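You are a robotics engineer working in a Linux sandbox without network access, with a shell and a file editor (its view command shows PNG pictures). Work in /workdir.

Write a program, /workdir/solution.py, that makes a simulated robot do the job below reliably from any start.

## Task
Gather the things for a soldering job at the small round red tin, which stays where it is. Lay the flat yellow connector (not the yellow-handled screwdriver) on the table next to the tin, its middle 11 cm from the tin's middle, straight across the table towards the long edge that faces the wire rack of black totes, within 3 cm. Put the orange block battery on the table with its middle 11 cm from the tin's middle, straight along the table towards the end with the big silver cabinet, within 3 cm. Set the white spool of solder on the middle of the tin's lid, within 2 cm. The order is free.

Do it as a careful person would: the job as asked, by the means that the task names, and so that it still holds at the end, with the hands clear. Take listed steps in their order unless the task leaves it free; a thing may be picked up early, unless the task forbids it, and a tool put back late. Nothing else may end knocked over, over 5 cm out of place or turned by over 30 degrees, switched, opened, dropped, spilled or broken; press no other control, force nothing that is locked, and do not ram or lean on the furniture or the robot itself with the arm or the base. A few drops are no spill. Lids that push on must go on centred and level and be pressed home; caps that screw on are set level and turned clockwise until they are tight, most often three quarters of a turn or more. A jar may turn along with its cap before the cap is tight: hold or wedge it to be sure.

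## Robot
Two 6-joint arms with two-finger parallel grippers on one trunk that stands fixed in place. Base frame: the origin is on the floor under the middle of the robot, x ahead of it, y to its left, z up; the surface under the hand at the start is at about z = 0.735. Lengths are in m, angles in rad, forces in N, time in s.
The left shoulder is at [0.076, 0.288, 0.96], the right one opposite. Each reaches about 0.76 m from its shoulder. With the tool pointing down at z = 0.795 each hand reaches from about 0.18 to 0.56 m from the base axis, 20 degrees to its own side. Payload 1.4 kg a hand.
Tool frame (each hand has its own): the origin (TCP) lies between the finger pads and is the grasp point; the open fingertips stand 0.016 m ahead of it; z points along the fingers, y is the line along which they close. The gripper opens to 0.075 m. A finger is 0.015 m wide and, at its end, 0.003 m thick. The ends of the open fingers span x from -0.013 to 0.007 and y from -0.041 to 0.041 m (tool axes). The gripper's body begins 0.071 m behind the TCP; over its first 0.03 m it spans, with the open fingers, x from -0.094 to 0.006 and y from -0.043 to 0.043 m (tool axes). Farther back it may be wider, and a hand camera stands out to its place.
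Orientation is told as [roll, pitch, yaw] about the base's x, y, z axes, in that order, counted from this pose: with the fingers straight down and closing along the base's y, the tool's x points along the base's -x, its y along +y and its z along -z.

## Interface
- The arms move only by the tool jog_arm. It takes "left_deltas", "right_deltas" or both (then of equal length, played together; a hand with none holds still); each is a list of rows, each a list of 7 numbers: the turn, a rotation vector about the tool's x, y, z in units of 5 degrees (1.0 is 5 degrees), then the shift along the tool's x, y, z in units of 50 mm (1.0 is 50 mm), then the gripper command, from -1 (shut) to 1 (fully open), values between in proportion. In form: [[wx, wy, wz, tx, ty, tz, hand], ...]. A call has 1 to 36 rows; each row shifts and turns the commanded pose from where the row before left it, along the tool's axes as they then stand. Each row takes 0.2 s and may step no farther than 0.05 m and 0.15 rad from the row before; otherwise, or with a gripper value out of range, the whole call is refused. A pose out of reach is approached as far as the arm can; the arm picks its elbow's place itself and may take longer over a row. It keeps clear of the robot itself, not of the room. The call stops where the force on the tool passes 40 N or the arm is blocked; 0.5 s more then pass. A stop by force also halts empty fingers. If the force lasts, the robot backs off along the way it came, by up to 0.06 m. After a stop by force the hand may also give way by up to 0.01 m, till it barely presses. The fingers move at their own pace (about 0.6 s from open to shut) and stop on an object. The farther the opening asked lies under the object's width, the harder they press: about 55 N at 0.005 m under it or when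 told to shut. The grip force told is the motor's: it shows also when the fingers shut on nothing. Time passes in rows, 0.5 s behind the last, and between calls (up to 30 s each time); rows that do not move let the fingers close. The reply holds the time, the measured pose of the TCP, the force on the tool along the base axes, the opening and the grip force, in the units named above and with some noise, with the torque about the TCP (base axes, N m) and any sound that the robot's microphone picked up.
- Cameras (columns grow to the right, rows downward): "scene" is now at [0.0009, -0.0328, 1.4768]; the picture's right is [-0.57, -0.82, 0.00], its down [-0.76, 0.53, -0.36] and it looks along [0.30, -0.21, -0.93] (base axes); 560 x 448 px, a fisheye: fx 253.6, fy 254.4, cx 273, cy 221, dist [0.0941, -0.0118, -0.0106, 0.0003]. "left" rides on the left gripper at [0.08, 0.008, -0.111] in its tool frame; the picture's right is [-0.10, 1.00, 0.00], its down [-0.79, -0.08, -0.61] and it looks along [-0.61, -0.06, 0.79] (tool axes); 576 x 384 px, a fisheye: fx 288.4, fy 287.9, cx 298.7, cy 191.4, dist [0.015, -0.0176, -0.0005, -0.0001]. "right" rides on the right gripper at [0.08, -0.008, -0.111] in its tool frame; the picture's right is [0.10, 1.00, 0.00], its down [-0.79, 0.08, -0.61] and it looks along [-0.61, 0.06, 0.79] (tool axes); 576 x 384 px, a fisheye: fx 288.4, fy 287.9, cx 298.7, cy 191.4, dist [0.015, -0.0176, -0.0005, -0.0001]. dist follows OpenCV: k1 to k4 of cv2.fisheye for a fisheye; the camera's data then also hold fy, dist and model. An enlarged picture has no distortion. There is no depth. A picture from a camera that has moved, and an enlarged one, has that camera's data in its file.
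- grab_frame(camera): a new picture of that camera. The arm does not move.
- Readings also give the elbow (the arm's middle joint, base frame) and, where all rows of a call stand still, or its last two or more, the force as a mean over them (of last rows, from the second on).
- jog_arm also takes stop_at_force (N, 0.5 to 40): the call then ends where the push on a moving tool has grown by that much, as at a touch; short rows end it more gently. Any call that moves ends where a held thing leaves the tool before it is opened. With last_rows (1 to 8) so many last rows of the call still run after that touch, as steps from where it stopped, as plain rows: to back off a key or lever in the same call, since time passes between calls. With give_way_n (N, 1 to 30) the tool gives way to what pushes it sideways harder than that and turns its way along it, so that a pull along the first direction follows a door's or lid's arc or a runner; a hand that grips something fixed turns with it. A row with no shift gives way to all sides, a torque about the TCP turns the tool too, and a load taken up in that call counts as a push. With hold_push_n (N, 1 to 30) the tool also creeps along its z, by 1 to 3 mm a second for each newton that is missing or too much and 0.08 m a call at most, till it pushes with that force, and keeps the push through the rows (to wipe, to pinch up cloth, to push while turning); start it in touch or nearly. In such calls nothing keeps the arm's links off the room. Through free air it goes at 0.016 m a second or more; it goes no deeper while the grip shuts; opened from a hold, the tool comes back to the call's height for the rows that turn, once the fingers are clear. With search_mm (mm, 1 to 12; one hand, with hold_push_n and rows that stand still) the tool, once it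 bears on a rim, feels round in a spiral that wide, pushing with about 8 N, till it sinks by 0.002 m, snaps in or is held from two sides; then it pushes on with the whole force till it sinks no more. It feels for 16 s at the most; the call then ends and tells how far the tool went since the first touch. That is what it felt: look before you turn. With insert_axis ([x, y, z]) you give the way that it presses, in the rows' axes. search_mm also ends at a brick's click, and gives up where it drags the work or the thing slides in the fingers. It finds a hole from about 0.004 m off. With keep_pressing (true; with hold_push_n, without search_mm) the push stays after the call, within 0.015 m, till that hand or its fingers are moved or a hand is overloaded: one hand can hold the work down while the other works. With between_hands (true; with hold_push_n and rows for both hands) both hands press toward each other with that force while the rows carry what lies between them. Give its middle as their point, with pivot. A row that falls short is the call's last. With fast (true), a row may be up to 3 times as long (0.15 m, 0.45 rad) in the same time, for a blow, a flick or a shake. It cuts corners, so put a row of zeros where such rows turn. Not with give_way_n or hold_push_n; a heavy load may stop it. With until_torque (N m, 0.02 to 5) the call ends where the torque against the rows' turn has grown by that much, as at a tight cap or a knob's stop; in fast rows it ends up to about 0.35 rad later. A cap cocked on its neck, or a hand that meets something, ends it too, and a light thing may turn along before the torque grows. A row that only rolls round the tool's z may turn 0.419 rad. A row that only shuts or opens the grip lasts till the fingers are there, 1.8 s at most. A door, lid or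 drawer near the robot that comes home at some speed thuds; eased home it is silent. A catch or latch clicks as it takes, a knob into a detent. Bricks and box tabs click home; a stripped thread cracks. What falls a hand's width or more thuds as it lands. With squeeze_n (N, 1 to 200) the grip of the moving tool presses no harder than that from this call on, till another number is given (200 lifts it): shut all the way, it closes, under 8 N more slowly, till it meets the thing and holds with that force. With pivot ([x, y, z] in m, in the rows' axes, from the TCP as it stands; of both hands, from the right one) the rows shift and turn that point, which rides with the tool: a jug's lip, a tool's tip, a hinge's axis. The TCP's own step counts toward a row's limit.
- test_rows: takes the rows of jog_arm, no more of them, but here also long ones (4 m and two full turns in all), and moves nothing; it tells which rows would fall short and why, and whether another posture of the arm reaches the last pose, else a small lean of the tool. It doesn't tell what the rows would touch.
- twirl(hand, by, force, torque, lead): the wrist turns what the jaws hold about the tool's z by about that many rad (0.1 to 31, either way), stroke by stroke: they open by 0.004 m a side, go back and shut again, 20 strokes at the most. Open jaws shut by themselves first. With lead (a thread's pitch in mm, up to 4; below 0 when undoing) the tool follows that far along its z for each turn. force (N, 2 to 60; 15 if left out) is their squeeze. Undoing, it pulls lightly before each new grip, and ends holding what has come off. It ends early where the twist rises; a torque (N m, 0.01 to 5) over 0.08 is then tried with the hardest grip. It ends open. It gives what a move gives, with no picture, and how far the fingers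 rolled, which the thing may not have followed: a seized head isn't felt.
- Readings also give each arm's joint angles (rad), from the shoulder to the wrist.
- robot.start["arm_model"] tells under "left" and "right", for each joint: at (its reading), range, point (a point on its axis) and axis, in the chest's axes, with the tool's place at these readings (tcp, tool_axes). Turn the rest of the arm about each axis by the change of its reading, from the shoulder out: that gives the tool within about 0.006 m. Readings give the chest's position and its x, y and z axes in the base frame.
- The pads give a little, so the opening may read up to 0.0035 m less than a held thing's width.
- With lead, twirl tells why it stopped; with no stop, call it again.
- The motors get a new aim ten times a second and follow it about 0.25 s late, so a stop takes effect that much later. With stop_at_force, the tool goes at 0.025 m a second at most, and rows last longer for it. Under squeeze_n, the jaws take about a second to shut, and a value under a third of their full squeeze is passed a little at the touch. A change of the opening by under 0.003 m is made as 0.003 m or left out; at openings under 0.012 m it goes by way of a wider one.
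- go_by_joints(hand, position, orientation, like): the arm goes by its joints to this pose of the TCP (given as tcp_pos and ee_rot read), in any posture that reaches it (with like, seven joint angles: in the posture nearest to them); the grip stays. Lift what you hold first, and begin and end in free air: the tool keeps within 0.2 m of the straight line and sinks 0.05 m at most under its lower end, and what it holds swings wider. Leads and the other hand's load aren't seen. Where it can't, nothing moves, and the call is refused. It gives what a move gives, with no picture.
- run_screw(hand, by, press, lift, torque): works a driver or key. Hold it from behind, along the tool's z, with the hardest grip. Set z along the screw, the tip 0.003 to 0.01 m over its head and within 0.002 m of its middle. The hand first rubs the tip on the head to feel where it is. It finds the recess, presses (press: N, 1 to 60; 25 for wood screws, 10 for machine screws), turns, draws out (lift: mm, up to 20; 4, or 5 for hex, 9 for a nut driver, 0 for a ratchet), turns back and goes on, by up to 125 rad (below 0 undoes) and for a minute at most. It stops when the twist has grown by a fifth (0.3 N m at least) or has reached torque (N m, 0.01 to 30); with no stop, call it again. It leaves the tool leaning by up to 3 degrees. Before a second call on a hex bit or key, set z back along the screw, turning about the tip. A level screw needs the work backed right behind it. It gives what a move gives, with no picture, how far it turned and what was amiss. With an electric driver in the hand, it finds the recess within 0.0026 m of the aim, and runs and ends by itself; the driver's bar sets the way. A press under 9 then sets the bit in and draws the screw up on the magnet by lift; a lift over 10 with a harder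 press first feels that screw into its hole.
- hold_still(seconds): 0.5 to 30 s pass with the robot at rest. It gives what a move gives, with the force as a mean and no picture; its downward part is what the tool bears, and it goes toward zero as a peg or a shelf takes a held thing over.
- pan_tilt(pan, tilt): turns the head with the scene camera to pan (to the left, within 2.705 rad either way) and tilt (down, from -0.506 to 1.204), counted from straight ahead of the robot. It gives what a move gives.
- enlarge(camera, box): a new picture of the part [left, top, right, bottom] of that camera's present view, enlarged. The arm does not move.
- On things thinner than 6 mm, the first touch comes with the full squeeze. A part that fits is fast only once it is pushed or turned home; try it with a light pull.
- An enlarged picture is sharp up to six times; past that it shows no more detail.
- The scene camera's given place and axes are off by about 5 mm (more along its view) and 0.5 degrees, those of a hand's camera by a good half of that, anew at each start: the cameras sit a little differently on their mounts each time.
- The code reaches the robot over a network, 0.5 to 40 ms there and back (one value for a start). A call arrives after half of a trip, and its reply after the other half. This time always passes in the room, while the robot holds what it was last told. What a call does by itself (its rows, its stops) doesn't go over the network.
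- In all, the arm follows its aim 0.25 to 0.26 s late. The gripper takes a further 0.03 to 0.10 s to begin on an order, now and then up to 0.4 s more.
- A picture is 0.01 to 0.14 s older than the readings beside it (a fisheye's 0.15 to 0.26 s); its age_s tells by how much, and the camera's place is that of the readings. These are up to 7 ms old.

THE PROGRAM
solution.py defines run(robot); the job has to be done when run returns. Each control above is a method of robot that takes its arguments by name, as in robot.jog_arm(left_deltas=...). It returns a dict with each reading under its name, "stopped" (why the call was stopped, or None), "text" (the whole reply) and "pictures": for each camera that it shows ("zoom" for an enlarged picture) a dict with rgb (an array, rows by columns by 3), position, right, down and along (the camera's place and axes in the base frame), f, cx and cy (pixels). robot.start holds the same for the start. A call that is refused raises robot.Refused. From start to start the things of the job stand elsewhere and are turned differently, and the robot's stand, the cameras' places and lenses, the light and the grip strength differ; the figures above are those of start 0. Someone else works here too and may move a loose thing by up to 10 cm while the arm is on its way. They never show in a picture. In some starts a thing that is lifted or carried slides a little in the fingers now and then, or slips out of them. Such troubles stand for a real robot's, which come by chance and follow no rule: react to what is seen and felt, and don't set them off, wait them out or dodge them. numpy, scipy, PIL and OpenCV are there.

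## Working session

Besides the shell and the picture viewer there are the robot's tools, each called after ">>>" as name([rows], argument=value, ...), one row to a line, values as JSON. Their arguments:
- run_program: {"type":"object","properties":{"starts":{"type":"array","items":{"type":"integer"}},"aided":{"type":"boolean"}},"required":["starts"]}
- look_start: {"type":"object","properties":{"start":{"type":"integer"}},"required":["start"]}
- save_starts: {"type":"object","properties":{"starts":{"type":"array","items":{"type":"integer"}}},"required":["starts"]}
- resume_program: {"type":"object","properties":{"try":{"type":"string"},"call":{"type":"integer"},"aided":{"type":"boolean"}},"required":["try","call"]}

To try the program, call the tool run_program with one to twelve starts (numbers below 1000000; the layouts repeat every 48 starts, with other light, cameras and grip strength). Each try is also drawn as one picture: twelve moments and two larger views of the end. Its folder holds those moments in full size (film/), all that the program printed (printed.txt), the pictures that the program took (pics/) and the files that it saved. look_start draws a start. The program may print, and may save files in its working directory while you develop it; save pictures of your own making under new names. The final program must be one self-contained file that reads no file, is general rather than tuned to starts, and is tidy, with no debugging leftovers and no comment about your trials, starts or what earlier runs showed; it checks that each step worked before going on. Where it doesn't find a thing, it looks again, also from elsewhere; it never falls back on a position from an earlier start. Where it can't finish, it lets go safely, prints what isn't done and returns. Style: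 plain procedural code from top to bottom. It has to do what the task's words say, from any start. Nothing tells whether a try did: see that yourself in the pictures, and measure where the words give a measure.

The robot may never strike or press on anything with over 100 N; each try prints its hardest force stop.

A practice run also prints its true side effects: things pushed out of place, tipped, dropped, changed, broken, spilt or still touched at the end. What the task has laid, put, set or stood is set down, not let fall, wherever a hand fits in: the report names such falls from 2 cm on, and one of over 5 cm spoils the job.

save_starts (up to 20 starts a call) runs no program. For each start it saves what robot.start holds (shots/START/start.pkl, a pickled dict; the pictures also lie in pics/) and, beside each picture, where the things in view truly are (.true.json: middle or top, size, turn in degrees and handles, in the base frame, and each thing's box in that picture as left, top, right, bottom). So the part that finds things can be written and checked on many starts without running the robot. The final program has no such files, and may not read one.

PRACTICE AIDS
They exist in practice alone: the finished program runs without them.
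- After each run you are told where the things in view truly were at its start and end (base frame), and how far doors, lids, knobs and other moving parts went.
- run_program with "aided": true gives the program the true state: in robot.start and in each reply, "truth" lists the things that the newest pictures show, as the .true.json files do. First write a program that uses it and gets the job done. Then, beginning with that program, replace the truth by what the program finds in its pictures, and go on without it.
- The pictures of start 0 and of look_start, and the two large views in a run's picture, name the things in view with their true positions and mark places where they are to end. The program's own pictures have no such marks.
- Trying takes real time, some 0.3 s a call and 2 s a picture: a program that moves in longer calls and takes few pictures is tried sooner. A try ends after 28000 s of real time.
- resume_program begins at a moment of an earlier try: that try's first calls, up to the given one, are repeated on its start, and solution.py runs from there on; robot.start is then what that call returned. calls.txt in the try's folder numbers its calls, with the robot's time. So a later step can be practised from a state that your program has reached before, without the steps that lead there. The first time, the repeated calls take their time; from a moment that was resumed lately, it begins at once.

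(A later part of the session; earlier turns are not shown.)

>>> run_program(starts=[357,358,359,360,361,362,363,365,366,367,368,369])

```text
start 357: the program ran to its end; ended at 359 s after 228 calls; force stops 0; side effects: none; picture: runs/071_start357/film.png
truly, at the start (base frame, m): thermocouple connector middle [0.763, 0.088, 0.746], turned -104.0 degrees; work table top [0.59, -0.15, 0.735], turned -90.0 degrees; block battery middle [0.468, 0.024, 0.759], turned -160.0 degrees; solder spool middle [0.355, -0.245, 0.75], turned -107.0 degrees; flux tin lid middle [0.41, -0.05, 0.788], turned -90.0 degrees; flux tin middle [0.41, -0.05, 0.763], turned -90.0 degrees; rubber grommet middle [0.379, 0.325, 0.738], turned -90.0 degrees; splice connector middle [0.325, 0.37, 0.74], turned -70.0 degrees; data plug middle [0.526, 0.285, 0.739], turned -90.0 degrees; power adapter middle [0.606, 0.102, 0.749], turned 60.0 degrees; usb cable middle [0.461, 0.375, 0.737]; stepper motor middle [0.63, -0.005, 0.764], turned -80.0 degrees; motor connector middle [0.525, -0.264, 0.745], turned -90.0 degrees; usb plug middle [0.658, 0.16, 0.738], turned -80.0 degrees; laptop lid middle [0.408, 0.517, 0.871], turned to 107.0 degrees (shut 0.0, open 135.0)
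truly, at the end (base frame, m): thermocouple connector middle [0.533, -0.054, 0.746], turned -149.0 degrees; work table top [0.59, -0.15, 0.735], turned -90.0 degrees; block battery middle [0.41, -0.16, 0.759], turned -162.0 degrees; solder spool middle [0.41, -0.05, 0.81], turned -106.0 degrees; flux tin lid middle [0.41, -0.05, 0.788], turned -90.0 degrees
truly, parts that move: laptop lid turns from 0 (shut) to 135 (open) degrees: 107 at the start, 107 to 107 on the way, 107 at the end; blower rotor turns from 0 (shut) to 360 (open) degrees: 0 at the start, 0 to 0 on the way, 0 at the end; carton lid turns from 0 (shut) to 150 (open) degrees: -0 at the start, -0 to -0 on the way, -0 at the end
The connector, the battery and the spool are in place.

start 358: the program ran to its end; ended at 465 s after 287 calls; force stops 0; side effects: none; picture: runs/071_start358/film.png
truly, at the start (base frame, m): thermocouple connector middle [0.722, 0.052, 0.746], turned -104.0 degrees; work table top [0.59, -0.2, 0.735], turned -90.0 degrees; block battery middle [0.465, 0.05, 0.759], turned 121.0 degrees; solder spool middle [0.245, -0.331, 0.75], turned 57.0 degrees; flux tin lid middle [0.41, -0.1, 0.788], turned -90.0 degrees; motor connector middle [0.525, -0.314, 0.745], turned -90.0 degrees; flux tin middle [0.41, -0.1, 0.763], turned -90.0 degrees; screwdriver middle [0.639, -0.403, 0.747], turned -160.0 degrees; rubber grommet middle [0.379, 0.275, 0.738], turned -90.0 degrees; carton lid middle [0.624, -0.552, 0.77], turned to -0.0 degrees (shut 0.0, open 150.0); splice connector middle [0.325, 0.32, 0.74], turned -70.0 degrees; small carton middle [0.638, -0.552, 0.753], turned -90.0 degrees; data plug middle [0.526, 0.235, 0.739], turned -90.0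 degrees; power adapter middle [0.606, 0.052, 0.749], turned 60.0 degrees; motor cable middle [0.549, -0.664, 0.785]; motor cable middle [0.559, -0.663, 0.791]
truly, at the end (base frame, m): thermocouple connector middle [0.521, -0.11, 0.746], turned -159.0 degrees; work table top [0.59, -0.2, 0.735], turned -90.0 degrees; block battery middle [0.416, -0.207, 0.759], turned 121.0 degrees; solder spool middle [0.414, -0.098, 0.81], turned 74.0 degrees; flux tin lid middle [0.41, -0.1, 0.788], turned -90.0 degrees; blower rotor middle [0.225, 0.442, 1.144], turned to 0.0 degrees (shut 0.0, open 360.0)
truly, parts that move: carton lid turns from 0 (shut) to 150 (open) degrees: -0 at the start, -0 to -0 on the way, -0 at the end; blower rotor turns from 0 (shut) to 360 (open) degrees: 0 at the start, 0 to 0 on the way, 0 at the end; laptop lid turns from 0 (shut) to 135 (open) degrees: 107 at the start, 107 to 107 on the way, 107 at the end
Setback: stopped in row 6 (right hand): the held thing left the tool; the commanded pose is now the measured one.
The connector, the battery and the spool are in place.

start 359: the program ran to its end; ended at 349 s after 220 calls; force stops 0; side effects: none; picture: runs/071_start359/film.png
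truly, at the start (base frame, m): thermocouple connector middle [0.583, 0.559, 0.746], turned -59.0 degrees; work table top [0.594, 0.311, 0.735], turned -45.0 degrees; block battery middle [0.299, 0.438, 0.759], turned 16.0 degrees; solder spool middle [0.392, 0.038, 0.75], turned -125.0 degrees; flux tin lid middle [0.396, 0.255, 0.788], turned -45.0 degrees; power adapter middle [0.427, 0.5, 0.749], turned 105.0 degrees; data plug middle [0.241, 0.573, 0.739], turned -45.0 degrees; flux tin middle [0.396, 0.255, 0.763], turned -45.0 degrees; rubber grommet middle [0.109, 0.498, 0.738], turned -45.0 degrees; usb plug middle [0.422, 0.579, 0.738], turned -35.0 degrees; stepper motor middle [0.52, 0.442, 0.764], turned -35.0 degrees; usb cable middle [0.131, 0.591, 0.737]; splice connector middle [0.039, 0.491, 0.74], turned -25.0 degrees; laptop lid middle [-0.006, 0.654, 0.871], turned to 107.0 degrees (shut 0.0, open 135.0); blower rotor middle [-0.118, 0.507, 1.144], turned to 0.0 degrees (shut 0.0, open 360.0); motor connector middle [0.629, 0.185, 0.745], turned -45.0 degrees
truly, at the end (base frame, m): thermocouple connector middle [0.481, 0.336, 0.746], turned -71.0 degrees; work table top [0.594, 0.311, 0.735], turned -45.0 degrees; block battery middle [0.478, 0.178, 0.759], turned 11.0 degrees; solder spool middle [0.399, 0.255, 0.81], turned -125.0 degrees; flux tin lid middle [0.396, 0.255, 0.788], turned -45.0 degrees
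truly, parts that move: laptop lid turns from 0 (shut) to 135 (open) degrees: 107 at the start, 107 to 107 on the way, 107 at the end; blower rotor turns from 0 (shut) to 360 (open) degrees: 0 at the start, 0 to 0 on the way, 0 at the end; carton lid turns from 0 (shut) to 150 (open) degrees: -0 at the start, -0 to -0 on the way, -0 at the end
The connector, the battery and the spool are in place.

start 360: the program ran to its end; ended at 346 s after 221 calls; force stops 0; side effects: none; picture: runs/071_start360/film.png
truly, at the start (base frame, m): thermocouple connector middle [0.407, 0.367, 0.746], turned -59.0 degrees; work table top [0.559, 0.276, 0.735], turned -45.0 degrees; block battery middle [0.252, 0.285, 0.759], turned 64.0 degrees; solder spool middle [0.233, 0.04, 0.75], turned 56.0 degrees; flux tin lid middle [0.361, 0.219, 0.788], turned -45.0 degrees; flux tin middle [0.361, 0.219, 0.763], turned -45.0 degrees; power adapter middle [0.391, 0.465, 0.749], turned 105.0 degrees; stepper motor middle [0.484, 0.407, 0.764], turned -35.0 degrees; data plug middle [0.205, 0.538, 0.739], turned -45.0 degrees; usb plug middle [0.387, 0.543, 0.738], turned -35.0 degrees; usb cable middle [0.096, 0.555, 0.737]; motor connector middle [0.593, 0.149, 0.745], turned -45.0 degrees; laptop lid middle [-0.042, 0.618, 0.871], turned to 107.0 degrees (shut 0.0, open 135.0)
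truly, at the end (base frame, m): thermocouple connector middle [0.441, 0.296, 0.746], turned -61.0 degrees; work table top [0.559, 0.276, 0.735], turned -45.0 degrees; block battery middle [0.438, 0.142, 0.759], turned 61.0 degrees; solder spool middle [0.359, 0.22, 0.81], turned 54.0 degrees; flux tin lid middle [0.36, 0.219, 0.788], turned -45.0 degrees
truly, parts that move: laptop lid turns from 0 (shut) to 135 (open) degrees: 107 at the start, 107 to 107 on the way, 107 at the end; carton lid turns from 0 (shut) to 150 (open) degrees: -0 at the start, -0 to -0 on the way, -0 at the end
The connector, the battery and the spool are in place.

start 361: the program ran to its end; ended at 351 s after 220 calls; force stops 0; side effects: none; picture: runs/071_start361/film.png
truly, at the start (base frame, m): thermocouple connector middle [0.518, 0.539, 0.746], turned -59.0 degrees; work table top [0.523, 0.311, 0.735], turned -45.0 degrees; block battery middle [0.235, 0.282, 0.759], turned 143.0 degrees; solder spool middle [0.448, 0.094, 0.75], turned -158.0 degrees; flux tin lid middle [0.325, 0.255, 0.788], turned -45.0 degrees; data plug middle [0.17, 0.573, 0.739], turned -45.0 degrees; laptop lid middle [-0.077, 0.654, 0.871], turned to 107.0 degrees (shut 0.0, open 135.0); usb cable middle [0.061, 0.591, 0.737]; rubber grommet middle [0.038, 0.498, 0.738], turned -45.0 degrees; flux tin middle [0.325, 0.255, 0.763], turned -45.0 degrees; power adapter middle [0.356, 0.5, 0.749], turned 105.0 degrees; usb plug middle [0.351, 0.579, 0.738], turned -35.0 degrees; laptop middle [0.038, 0.758, 0.744], turned -48.0 degrees; blower rotor middle [-0.189, 0.507, 1.144], turned to 0.0 degrees (shut 0.0, open 360.0); motor connector middle [0.558, 0.185, 0.745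], turned -45.0 degrees; stepper motor middle [0.449, 0.442, 0.764], turned -35.0 degrees
truly, at the end (base frame, m): thermocouple connector middle [0.407, 0.336, 0.746], turned -59.0 degrees; work table top [0.523, 0.311, 0.735], turned -45.0 degrees; block battery middle [0.404, 0.179, 0.759], turned 141.0 degrees; solder spool middle [0.33, 0.254, 0.81], turned -153.0 degrees; flux tin lid middle [0.325, 0.255, 0.788], turned -45.0 degrees
truly, parts that move: laptop lid turns from 0 (shut) to 135 (open) degrees: 107 at the start, 107 to 107 on the way, 107 at the end; blower rotor turns from 0 (shut) to 360 (open) degrees: 0 at the start, 0 to 0 on the way, 0 at the end; carton lid turns from 0 (shut) to 150 (open) degrees: -0 at the start, -0 to -0 on the way, -0 at the end
The connector, the battery and the spool are in place.

start 362: the program ran to its end; ended at 350 s after 223 calls; force stops 0; side effects: none; picture: runs/071_start362/film.png
truly, at the start (base frame, m): thermocouple connector middle [0.608, 0.556, 0.746], turned -59.0 degrees; work table top [0.594, 0.311, 0.735], turned -45.0 degrees; block battery middle [0.405, 0.421, 0.759], turned -2.0 degrees; solder spool middle [0.438, 0.0, 0.75], turned -60.0 degrees; flux tin lid middle [0.396, 0.255, 0.788], turned -45.0 degrees; laptop lid middle [-0.006, 0.654, 0.871], turned to 107.0 degrees (shut 0.0, open 135.0); usb cable middle [0.131, 0.591, 0.737]; data plug middle [0.241, 0.573, 0.739], turned -45.0 degrees; blower rotor middle [-0.118, 0.507, 1.144], turned to 0.0 degrees (shut 0.0, open 360.0); flux tin middle [0.396, 0.255, 0.763], turned -45.0 degrees; laptop middle [0.109, 0.758, 0.744], turned -48.0 degrees; power adapter middle [0.427, 0.5, 0.749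], turned 105.0 degrees; usb plug middle [0.422, 0.579, 0.738], turned -35.0 degrees; blower stand middle [-0.178, 0.513, 0.948], turned -45.0 degrees; usb plug middle [-0.091, 0.749, 0.738], turned 125.0 degrees; laptop power button middle [-0.066, 0.802, 0.754], slid to -0.0 (shut 0.0, open 0.002)
truly, at the end (base frame, m): thermocouple connector middle [0.486, 0.331, 0.746], turned -70.0 degrees; work table top [0.594, 0.311, 0.735], turned -45.0 degrees; block battery middle [0.478, 0.178, 0.759], turned 0.0 degrees; solder spool middle [0.399, 0.253, 0.81], turned -64.0 degrees; flux tin lid middle [0.396, 0.255, 0.788], turned -45.0 degrees
truly, parts that move: laptop lid turns from 0 (shut) to 135 (open) degrees: 107 at the start, 107 to 107 on the way, 107 at the end; blower rotor turns from 0 (shut) to 360 (open) degrees: 0 at the start, 0 to 0 on the way, 0 at the end; laptop power button slides from 0 (shut) to 2 (open) mm: -0 at the start, -0 to -0 on the way, -0 at the end; carton lid turns from 0 (shut) to 150 (open) degrees: -0 at the start, -0 to -0 on the way, -0 at the end
The connector, the battery and the spool are in place.

start 363: the program ran to its end; ended at 354 s after 222 calls; force stops 0; side effects: none; picture: runs/071_start363/film.png
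truly, at the start (base frame, m): thermocouple connector middle [0.714, 0.058, 0.746], turned -104.0 degrees; work table top [0.59, -0.15, 0.735], turned -90.0 degrees; block battery middle [0.525, 0.14, 0.759], turned 135.0 degrees; solder spool middle [0.377, -0.234, 0.75], turned -136.0 degrees; flux tin lid middle [0.41, -0.05, 0.788], turned -90.0 degrees; flux tin middle [0.41, -0.05, 0.763], turned -90.0 degrees; motor connector middle [0.525, -0.264, 0.745], turned -90.0 degrees; rubber grommet middle [0.379, 0.325, 0.738], turned -90.0 degrees; splice connector middle [0.325, 0.37, 0.74], turned -70.0 degrees; data plug middle [0.526, 0.285, 0.739], turned -90.0 degrees; power adapter middle [0.606, 0.102, 0.749], turned 60.0 degrees; usb cable middle [0.461, 0.375, 0.737]; stepper motor middle [0.63, -0.005, 0.764], turned -80.0 degrees; usb plug middle [0.658, 0.16, 0.738], turned -80.0 degrees; screwdriver middle [0.639, -0.353, 0.747], turned -160.0 degrees; laptop lid middle [0.408, 0.517, 0.871], turned to 107.0 degrees (shut 0.0, open 135.0)
truly, at the end (base frame, m): thermocouple connector middle [0.525, -0.058, 0.746], turned -159.0 degrees; work table top [0.59, -0.15, 0.735], turned -90.0 degrees; block battery middle [0.424, -0.156, 0.759], turned 132.0 degrees; solder spool middle [0.411, -0.048, 0.81], turned -133.0 degrees; flux tin lid middle [0.41, -0.05, 0.788], turned -90.0 degrees
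truly, parts that move: laptop lid turns from 0 (shut) to 135 (open) degrees: 107 at the start, 107 to 107 on the way, 107 at the end; blower rotor turns from 0 (shut) to 360 (open) degrees: 0 at the start, 0 to 0 on the way, 0 at the end; carton lid turns from 0 (shut) to 150 (open) degrees: -0 at the start, -0 to -0 on the way, -0 at the end
The connector, the battery and the spool are in place.

start 365: the program ran to its end; ended at 368 s after 227 calls; force stops 0; side effects: none; picture: runs/071_start365/film.png
truly, at the start (base frame, m): thermocouple connector middle [0.729, 0.008, 0.746], turned -104.0 degrees; work table top [0.59, -0.15, 0.735], turned -90.0 degrees; block battery middle [0.453, 0.067, 0.759], turned -43.0 degrees; solder spool middle [0.258, -0.057, 0.75], turned -129.0 degrees; flux tin lid middle [0.41, -0.05, 0.788], turned -90.0 degrees; flux tin middle [0.41, -0.05, 0.763], turned -90.0 degrees; motor connector middle [0.525, -0.264, 0.745], turned -90.0 degrees; rubber grommet middle [0.379, 0.325, 0.738], turned -90.0 degrees; splice connector middle [0.325, 0.37, 0.74], turned -70.0 degrees; stepper motor middle [0.63, -0.005, 0.764], turned -80.0 degrees; data plug middle [0.526, 0.285, 0.739], turned -90.0 degrees; power adapter middle [0.606, 0.102, 0.749], turned 60.0 degrees; blower rotor middle [0.225, 0.492, 1.144], turned to 0.0 degrees (shut 0.0, open 360.0); usb cable middle [0.461, 0.375, 0.737]
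truly, at the end (base frame, m): thermocouple connector middle [0.534, -0.049, 0.746], turned -152.0 degrees; work table top [0.59, -0.15, 0.735], turned -90.0 degrees; block battery middle [0.413, -0.16, 0.759], turned -40.0 degrees; solder spool middle [0.41, -0.051, 0.81], turned -130.0 degrees; flux tin lid middle [0.41, -0.05, 0.788], turned -90.0 degrees
truly, parts that move: blower rotor turns from 0 (shut) to 360 (open) degrees: 0 at the start, 0 to 0 on the way, 0 at the end; carton lid turns from 0 (shut) to 150 (open) degrees: -0 at the start, -0 to -0 on the way, -0 at the end
The connector, the battery and the spool are in place.

start 366: the program ran to its end; ended at 364 s after 230 calls; force stops 0; side effects: none; picture: runs/071_start366/film.png
truly, at the start (base frame, m): thermocouple connector middle [0.56, 0.573, 0.746], turned -59.0 degrees; work table top [0.558, 0.347, 0.735], turned -45.0 degrees; block battery middle [0.185, 0.393, 0.759], turned 28.0 degrees; solder spool middle [0.294, 0.13, 0.75], turned 123.0 degrees; flux tin lid middle [0.361, 0.29, 0.788], turned -45.0 degrees; laptop lid middle [-0.042, 0.689, 0.871], turned to 107.0 degrees (shut 0.0, open 135.0); data plug middle [0.205, 0.609, 0.739], turned -45.0 degrees; rubber grommet middle [0.073, 0.533, 0.738], turned -45.0 degrees; usb cable middle [0.096, 0.626, 0.737]; splice connector middle [0.003, 0.527, 0.74], turned -25.0 degrees; blower rotor middle [-0.154, 0.542, 1.144], turned to 0.0 degrees (shut 0.0, open 360.0); power adapter middle [0.391, 0.536, 0.749], turned 105.0 degrees; flux tin middle [0.361, 0.29, 0.763], turned -45.0 degrees; usb plug middle [0.387, 0.614, 0.738], turned -35.0 degrees; laptop middle [0.073, 0.793, 0.744],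 turned -48.0 degrees; blower stand middle [-0.214, 0.549, 0.948], turned -45.0 degrees
truly, at the end (base frame, m): thermocouple connector middle [0.455, 0.368, 0.746], turned -69.0 degrees; work table top [0.558, 0.347, 0.735], turned -45.0 degrees; block battery middle [0.437, 0.214, 0.759], turned -100.0 degrees; solder spool middle [0.357, 0.283, 0.81], turned 123.0 degrees; flux tin lid middle [0.36, 0.29, 0.788], turned -45.0 degrees
truly, parts that move: laptop lid turns from 0 (shut) to 135 (open) degrees: 107 at the start, 107 to 107 on the way, 107 at the end; blower rotor turns from 0 (shut) to 360 (open) degrees: 0 at the start, 0 to 0 on the way, 0 at the end; carton lid turns from 0 (shut) to 150 (open) degrees: -0 at the start, -0 to -0 on the way, -0 at the end
The connector, the battery and the spool are in place.

start 367: the program ran to its end; ended at 347 s after 216 calls; force stops 0; side effects: none; picture: runs/071_start367/film.png
truly, at the start (base frame, m): thermocouple connector middle [0.489, 0.575, 0.746], turned -59.0 degrees; work table top [0.523, 0.311, 0.735], turned -45.0 degrees; block battery middle [0.225, 0.427, 0.759], turned -66.0 degrees; solder spool middle [0.268, 0.076, 0.75], turned -39.0 degrees; flux tin lid middle [0.325, 0.255, 0.788], turned -45.0 degrees; data plug middle [0.17, 0.573, 0.739], turned -45.0 degrees; usb cable middle [0.061, 0.591, 0.737]; laptop lid middle [-0.077, 0.654, 0.871], turned to 107.0 degrees (shut 0.0, open 135.0); rubber grommet middle [0.038, 0.498, 0.738], turned -45.0 degrees; flux tin middle [0.325, 0.255, 0.763], turned -45.0 degrees; power adapter middle [0.356, 0.5, 0.749], turned 105.0 degrees; usb plug middle [0.351, 0.579, 0.738], turned -35.0 degrees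; laptop middle [0.038, 0.758, 0.744], turned -48.0 degrees; blower rotor middle [-0.189, 0.507, 1.144], turned to 0.0 degrees (shut 0.0, open 360.0); motor connector middle [0.558, 0.185, 0.745], turned -45.0 degrees; stepper motor middle [0.449, 0.442, 0.764], turned -35.0 degrees
truly, at the end (base frame, m): thermocouple connector middle [0.411, 0.336, 0.746], turned -58.0 degrees; work table top [0.523, 0.311, 0.735], turned -45.0 degrees; block battery middle [0.403, 0.179, 0.759], turned -59.0 degrees; solder spool middle [0.33, 0.254, 0.81], turned -37.0 degrees; flux tin lid middle [0.325, 0.255, 0.788], turned -45.0 degrees
truly, parts that move: laptop lid turns from 0 (shut) to 135 (open) degrees: 107 at the start, 107 to 107 on the way, 107 at the end; blower rotor turns from 0 (shut) to 360 (open) degrees: 0 at the start, 0 to 0 on the way, 0 at the end; carton lid turns from 0 (shut) to 150 (open) degrees: -0 at the start, -0 to -0 on the way, -0 at the end
The connector, the battery and the spool are in place.

start 368: the program ran to its end; ended at 367 s after 223 calls; force stops 0; side effects: none; picture: runs/071_start368/film.png
truly, at the start (base frame, m): thermocouple connector middle [0.716, 0.022, 0.746], turned -104.0 degrees; work table top [0.59, -0.2, 0.735], turned -90.0 degrees; block battery middle [0.527, 0.021, 0.759], turned 85.0 degrees; solder spool middle [0.28, -0.131, 0.75], turned 155.0 degrees; flux tin lid middle [0.41, -0.1, 0.788], turned -90.0 degrees; flux tin middle [0.41, -0.1, 0.763], turned -90.0 degrees; rubber grommet middle [0.379, 0.275, 0.738], turned -90.0 degrees; motor connector middle [0.525, -0.314, 0.745], turned -90.0 degrees; splice connector middle [0.325, 0.32, 0.74], turned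 -70.0 degrees; data plug middle [0.526, 0.235, 0.739], turned -90.0 degrees; usb cable middle [0.461, 0.325, 0.737]; power adapter middle [0.606, 0.052, 0.749], turned 60.0 degrees; stepper motor middle [0.63, -0.055, 0.764], turned -80.0 degrees; usb plug middle [0.658, 0.11, 0.738], turned -80.0 degrees; laptop lid middle [0.408, 0.467, 0.871], turned to 107.0 degrees (shut 0.0, open 135.0); blower rotor middle [0.225, 0.442, 1.144], turned to 0.0 degrees (shut 0.0, open 360.0)
truly, at the end (base frame, m): thermocouple connector middle [0.523, -0.113, 0.746], turned -164.0 degrees; work table top [0.59, -0.2, 0.735], turned -90.0 degrees; block battery middle [0.419, -0.209, 0.759], turned 91.0 degrees; solder spool middle [0.409, -0.099, 0.81], turned 158.0 degrees; flux tin lid middle [0.41, -0.1, 0.788], turned -90.0 degrees; blower rotor middle [0.225, 0.442, 1.144], turned to 0.0 degrees (shut 0.0, open 360.0)
truly, parts that move: laptop lid turns from 0 (shut) to 135 (open) degrees: 107 at the start, 107 to 107 on the way, 107 at the end; blower rotor turns from 0 (shut) to 360 (open) degrees: 0 at the start, 0 to 0 on the way, 0 at the end; carton lid turns from 0 (shut) to 150 (open) degrees: -0 at the start, -0 to -0 on the way, -0 at the end
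The connector, the battery and the spool are in place.

start 369: the program ran to its end; ended at 360 s after 224 calls; force stops 0; side effects: none; picture: runs/071_start369/film.png
truly, at the start (base frame, m): thermocouple connector middle [0.226, -0.03, 0.746], turned 76.0 degrees; work table top [0.41, 0.15, 0.735], turned 90.0 degrees; block battery middle [0.623, -0.089, 0.759], turned 148.0 degrees; solder spool middle [0.636, 0.242, 0.75], turned 69.0 degrees; flux tin lid middle [0.59, 0.05, 0.788], turned 90.0 degrees; power adapter middle [0.395, -0.102, 0.749], turned -120.0 degrees; usb plug middle [0.342, -0.16, 0.738], turned 100.0 degrees; stepper motor middle [0.37, 0.005, 0.764], turned 100.0 degrees; screwdriver middle [0.361, 0.353, 0.747], turned 20.0 degrees; motor connector middle [0.475, 0.264, 0.745], turned 90.0 degrees; data plug middle [0.474, -0.285, 0.739], turned 90.0 degrees; flux tin middle [0.59, 0.05, 0.763], turned 90.0 degrees; carton lid middle [0.376, 0.502, 0.77], turned to -0.0 degrees (shut 0.0, open 150.0); small carton middle [0.362, 0.502, 0.753], turned 90.0 degrees; usb cable middle [0.54, -0.374, 0.737]; rubber grommet middle [0.621, -0.325, 0.738], turned 90.0 degrees
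truly, at the end (base frame, m): thermocouple connector middle [0.474, 0.05, 0.746], turned 148.0 degrees; work table top [0.41, 0.15, 0.735], turned 90.0 degrees; block battery middle [0.6, 0.16, 0.759], turned 170.0 degrees; solder spool middle [0.594, 0.047, 0.81], turned 66.0 degrees; flux tin lid middle [0.59, 0.05, 0.788], turned 90.0 degrees; blower rotor middle [0.775, -0.492, 1.144], turned to 0.0 degrees (shut 0.0, open 360.0)
truly, parts that move: carton lid turns from 0 (shut) to 150 (open) degrees: -0 at the start, -0 to -0 on the way, -0 at the end; blower rotor turns from 0 (shut) to 360 (open) degrees: 0 at the start, 0 to 0 on the way, 0 at the end; laptop lid turns from 0 (shut) to 135 (open) degrees: 107 at the start, 107 to 107 on the way, 107 at the end
The connector, the battery and the spool are in place.
```

```bash
cd /workdir && python chk.py 071; ls runs 2>/dev/null | tail -3; ls
```

```text
071_start367
071_start368
071_start369
build.py
cal1.py
camerr.py
chk.py
col.py
dbg_01_edge.jpg
dbg_02_bare.jpg
dbg_03_heights.jpg
dbg_04_edge.jpg
dbg_05_bare.jpg
dbg_06_heights.jpg
dbg_07_edge.jpg
dbg_08_bare.jpg
dbg_09_heights.jpg
dbg_10_edge.jpg
dbg_11_bare.jpg
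dbg_12_heights.jpg
dev.py
e1.py
e2.py
e3.py
ed.py
explib.py
farplan.py
grid.py
hv.py
kin.py
lg.py
nt.sh
nt2.sh
off.py
pairs.pkl
pairs2.pkl
pics
plate_pts.pkl
raw.py
rep.py
res.py
runs
sg.py
shots
solution.py
src
src_before_far
src_before_plate2
src_before_search
src_before_swing
src_before_width
st1.py
start0
starts.pkl
sv.py
t1.py
t10.py
t11.py
t12.py
t13.py
t14.py
t15.py
t16.py
t17.py
t18.py
t19.py
t2.py
t20.py
t21.py
t22.py
t23.py
t24.py
t3.py
t30.py
t31.py
t32.py
t4.py
t40.py
t41.py
t42.py
t43.py
t44.py
t45.py
t5.py
t50.py
t51.py
t52.py
t53.py
t54.py
t55.py
t56.py
t57.py
t6.py
t60.py
t61.py
t62.py
t63.py
t64.py
t65.py
t66.py
t67.py
t68.py
t69.py
t7.py
t70.py
t71.py
t72.py
t73.py
t74.py
t75.py
t76.py
t77.py
t78.py
t79.py
t8.py
t80.py
t81.py
t82.py
t83.py
t84.py
t85.py
t9.py
t90.py
t91.py
t92.py
t93.py
t94.py
t95.py
t96.py
tab.py
unused.py
vis0.py
x_data.py
x_drag.py
x_drag2.py
x_look.py
x_open.py
x_plate.py
x_resume.py
x_sing.py
x_sink.py
x_survey.py
x_swung.py
```

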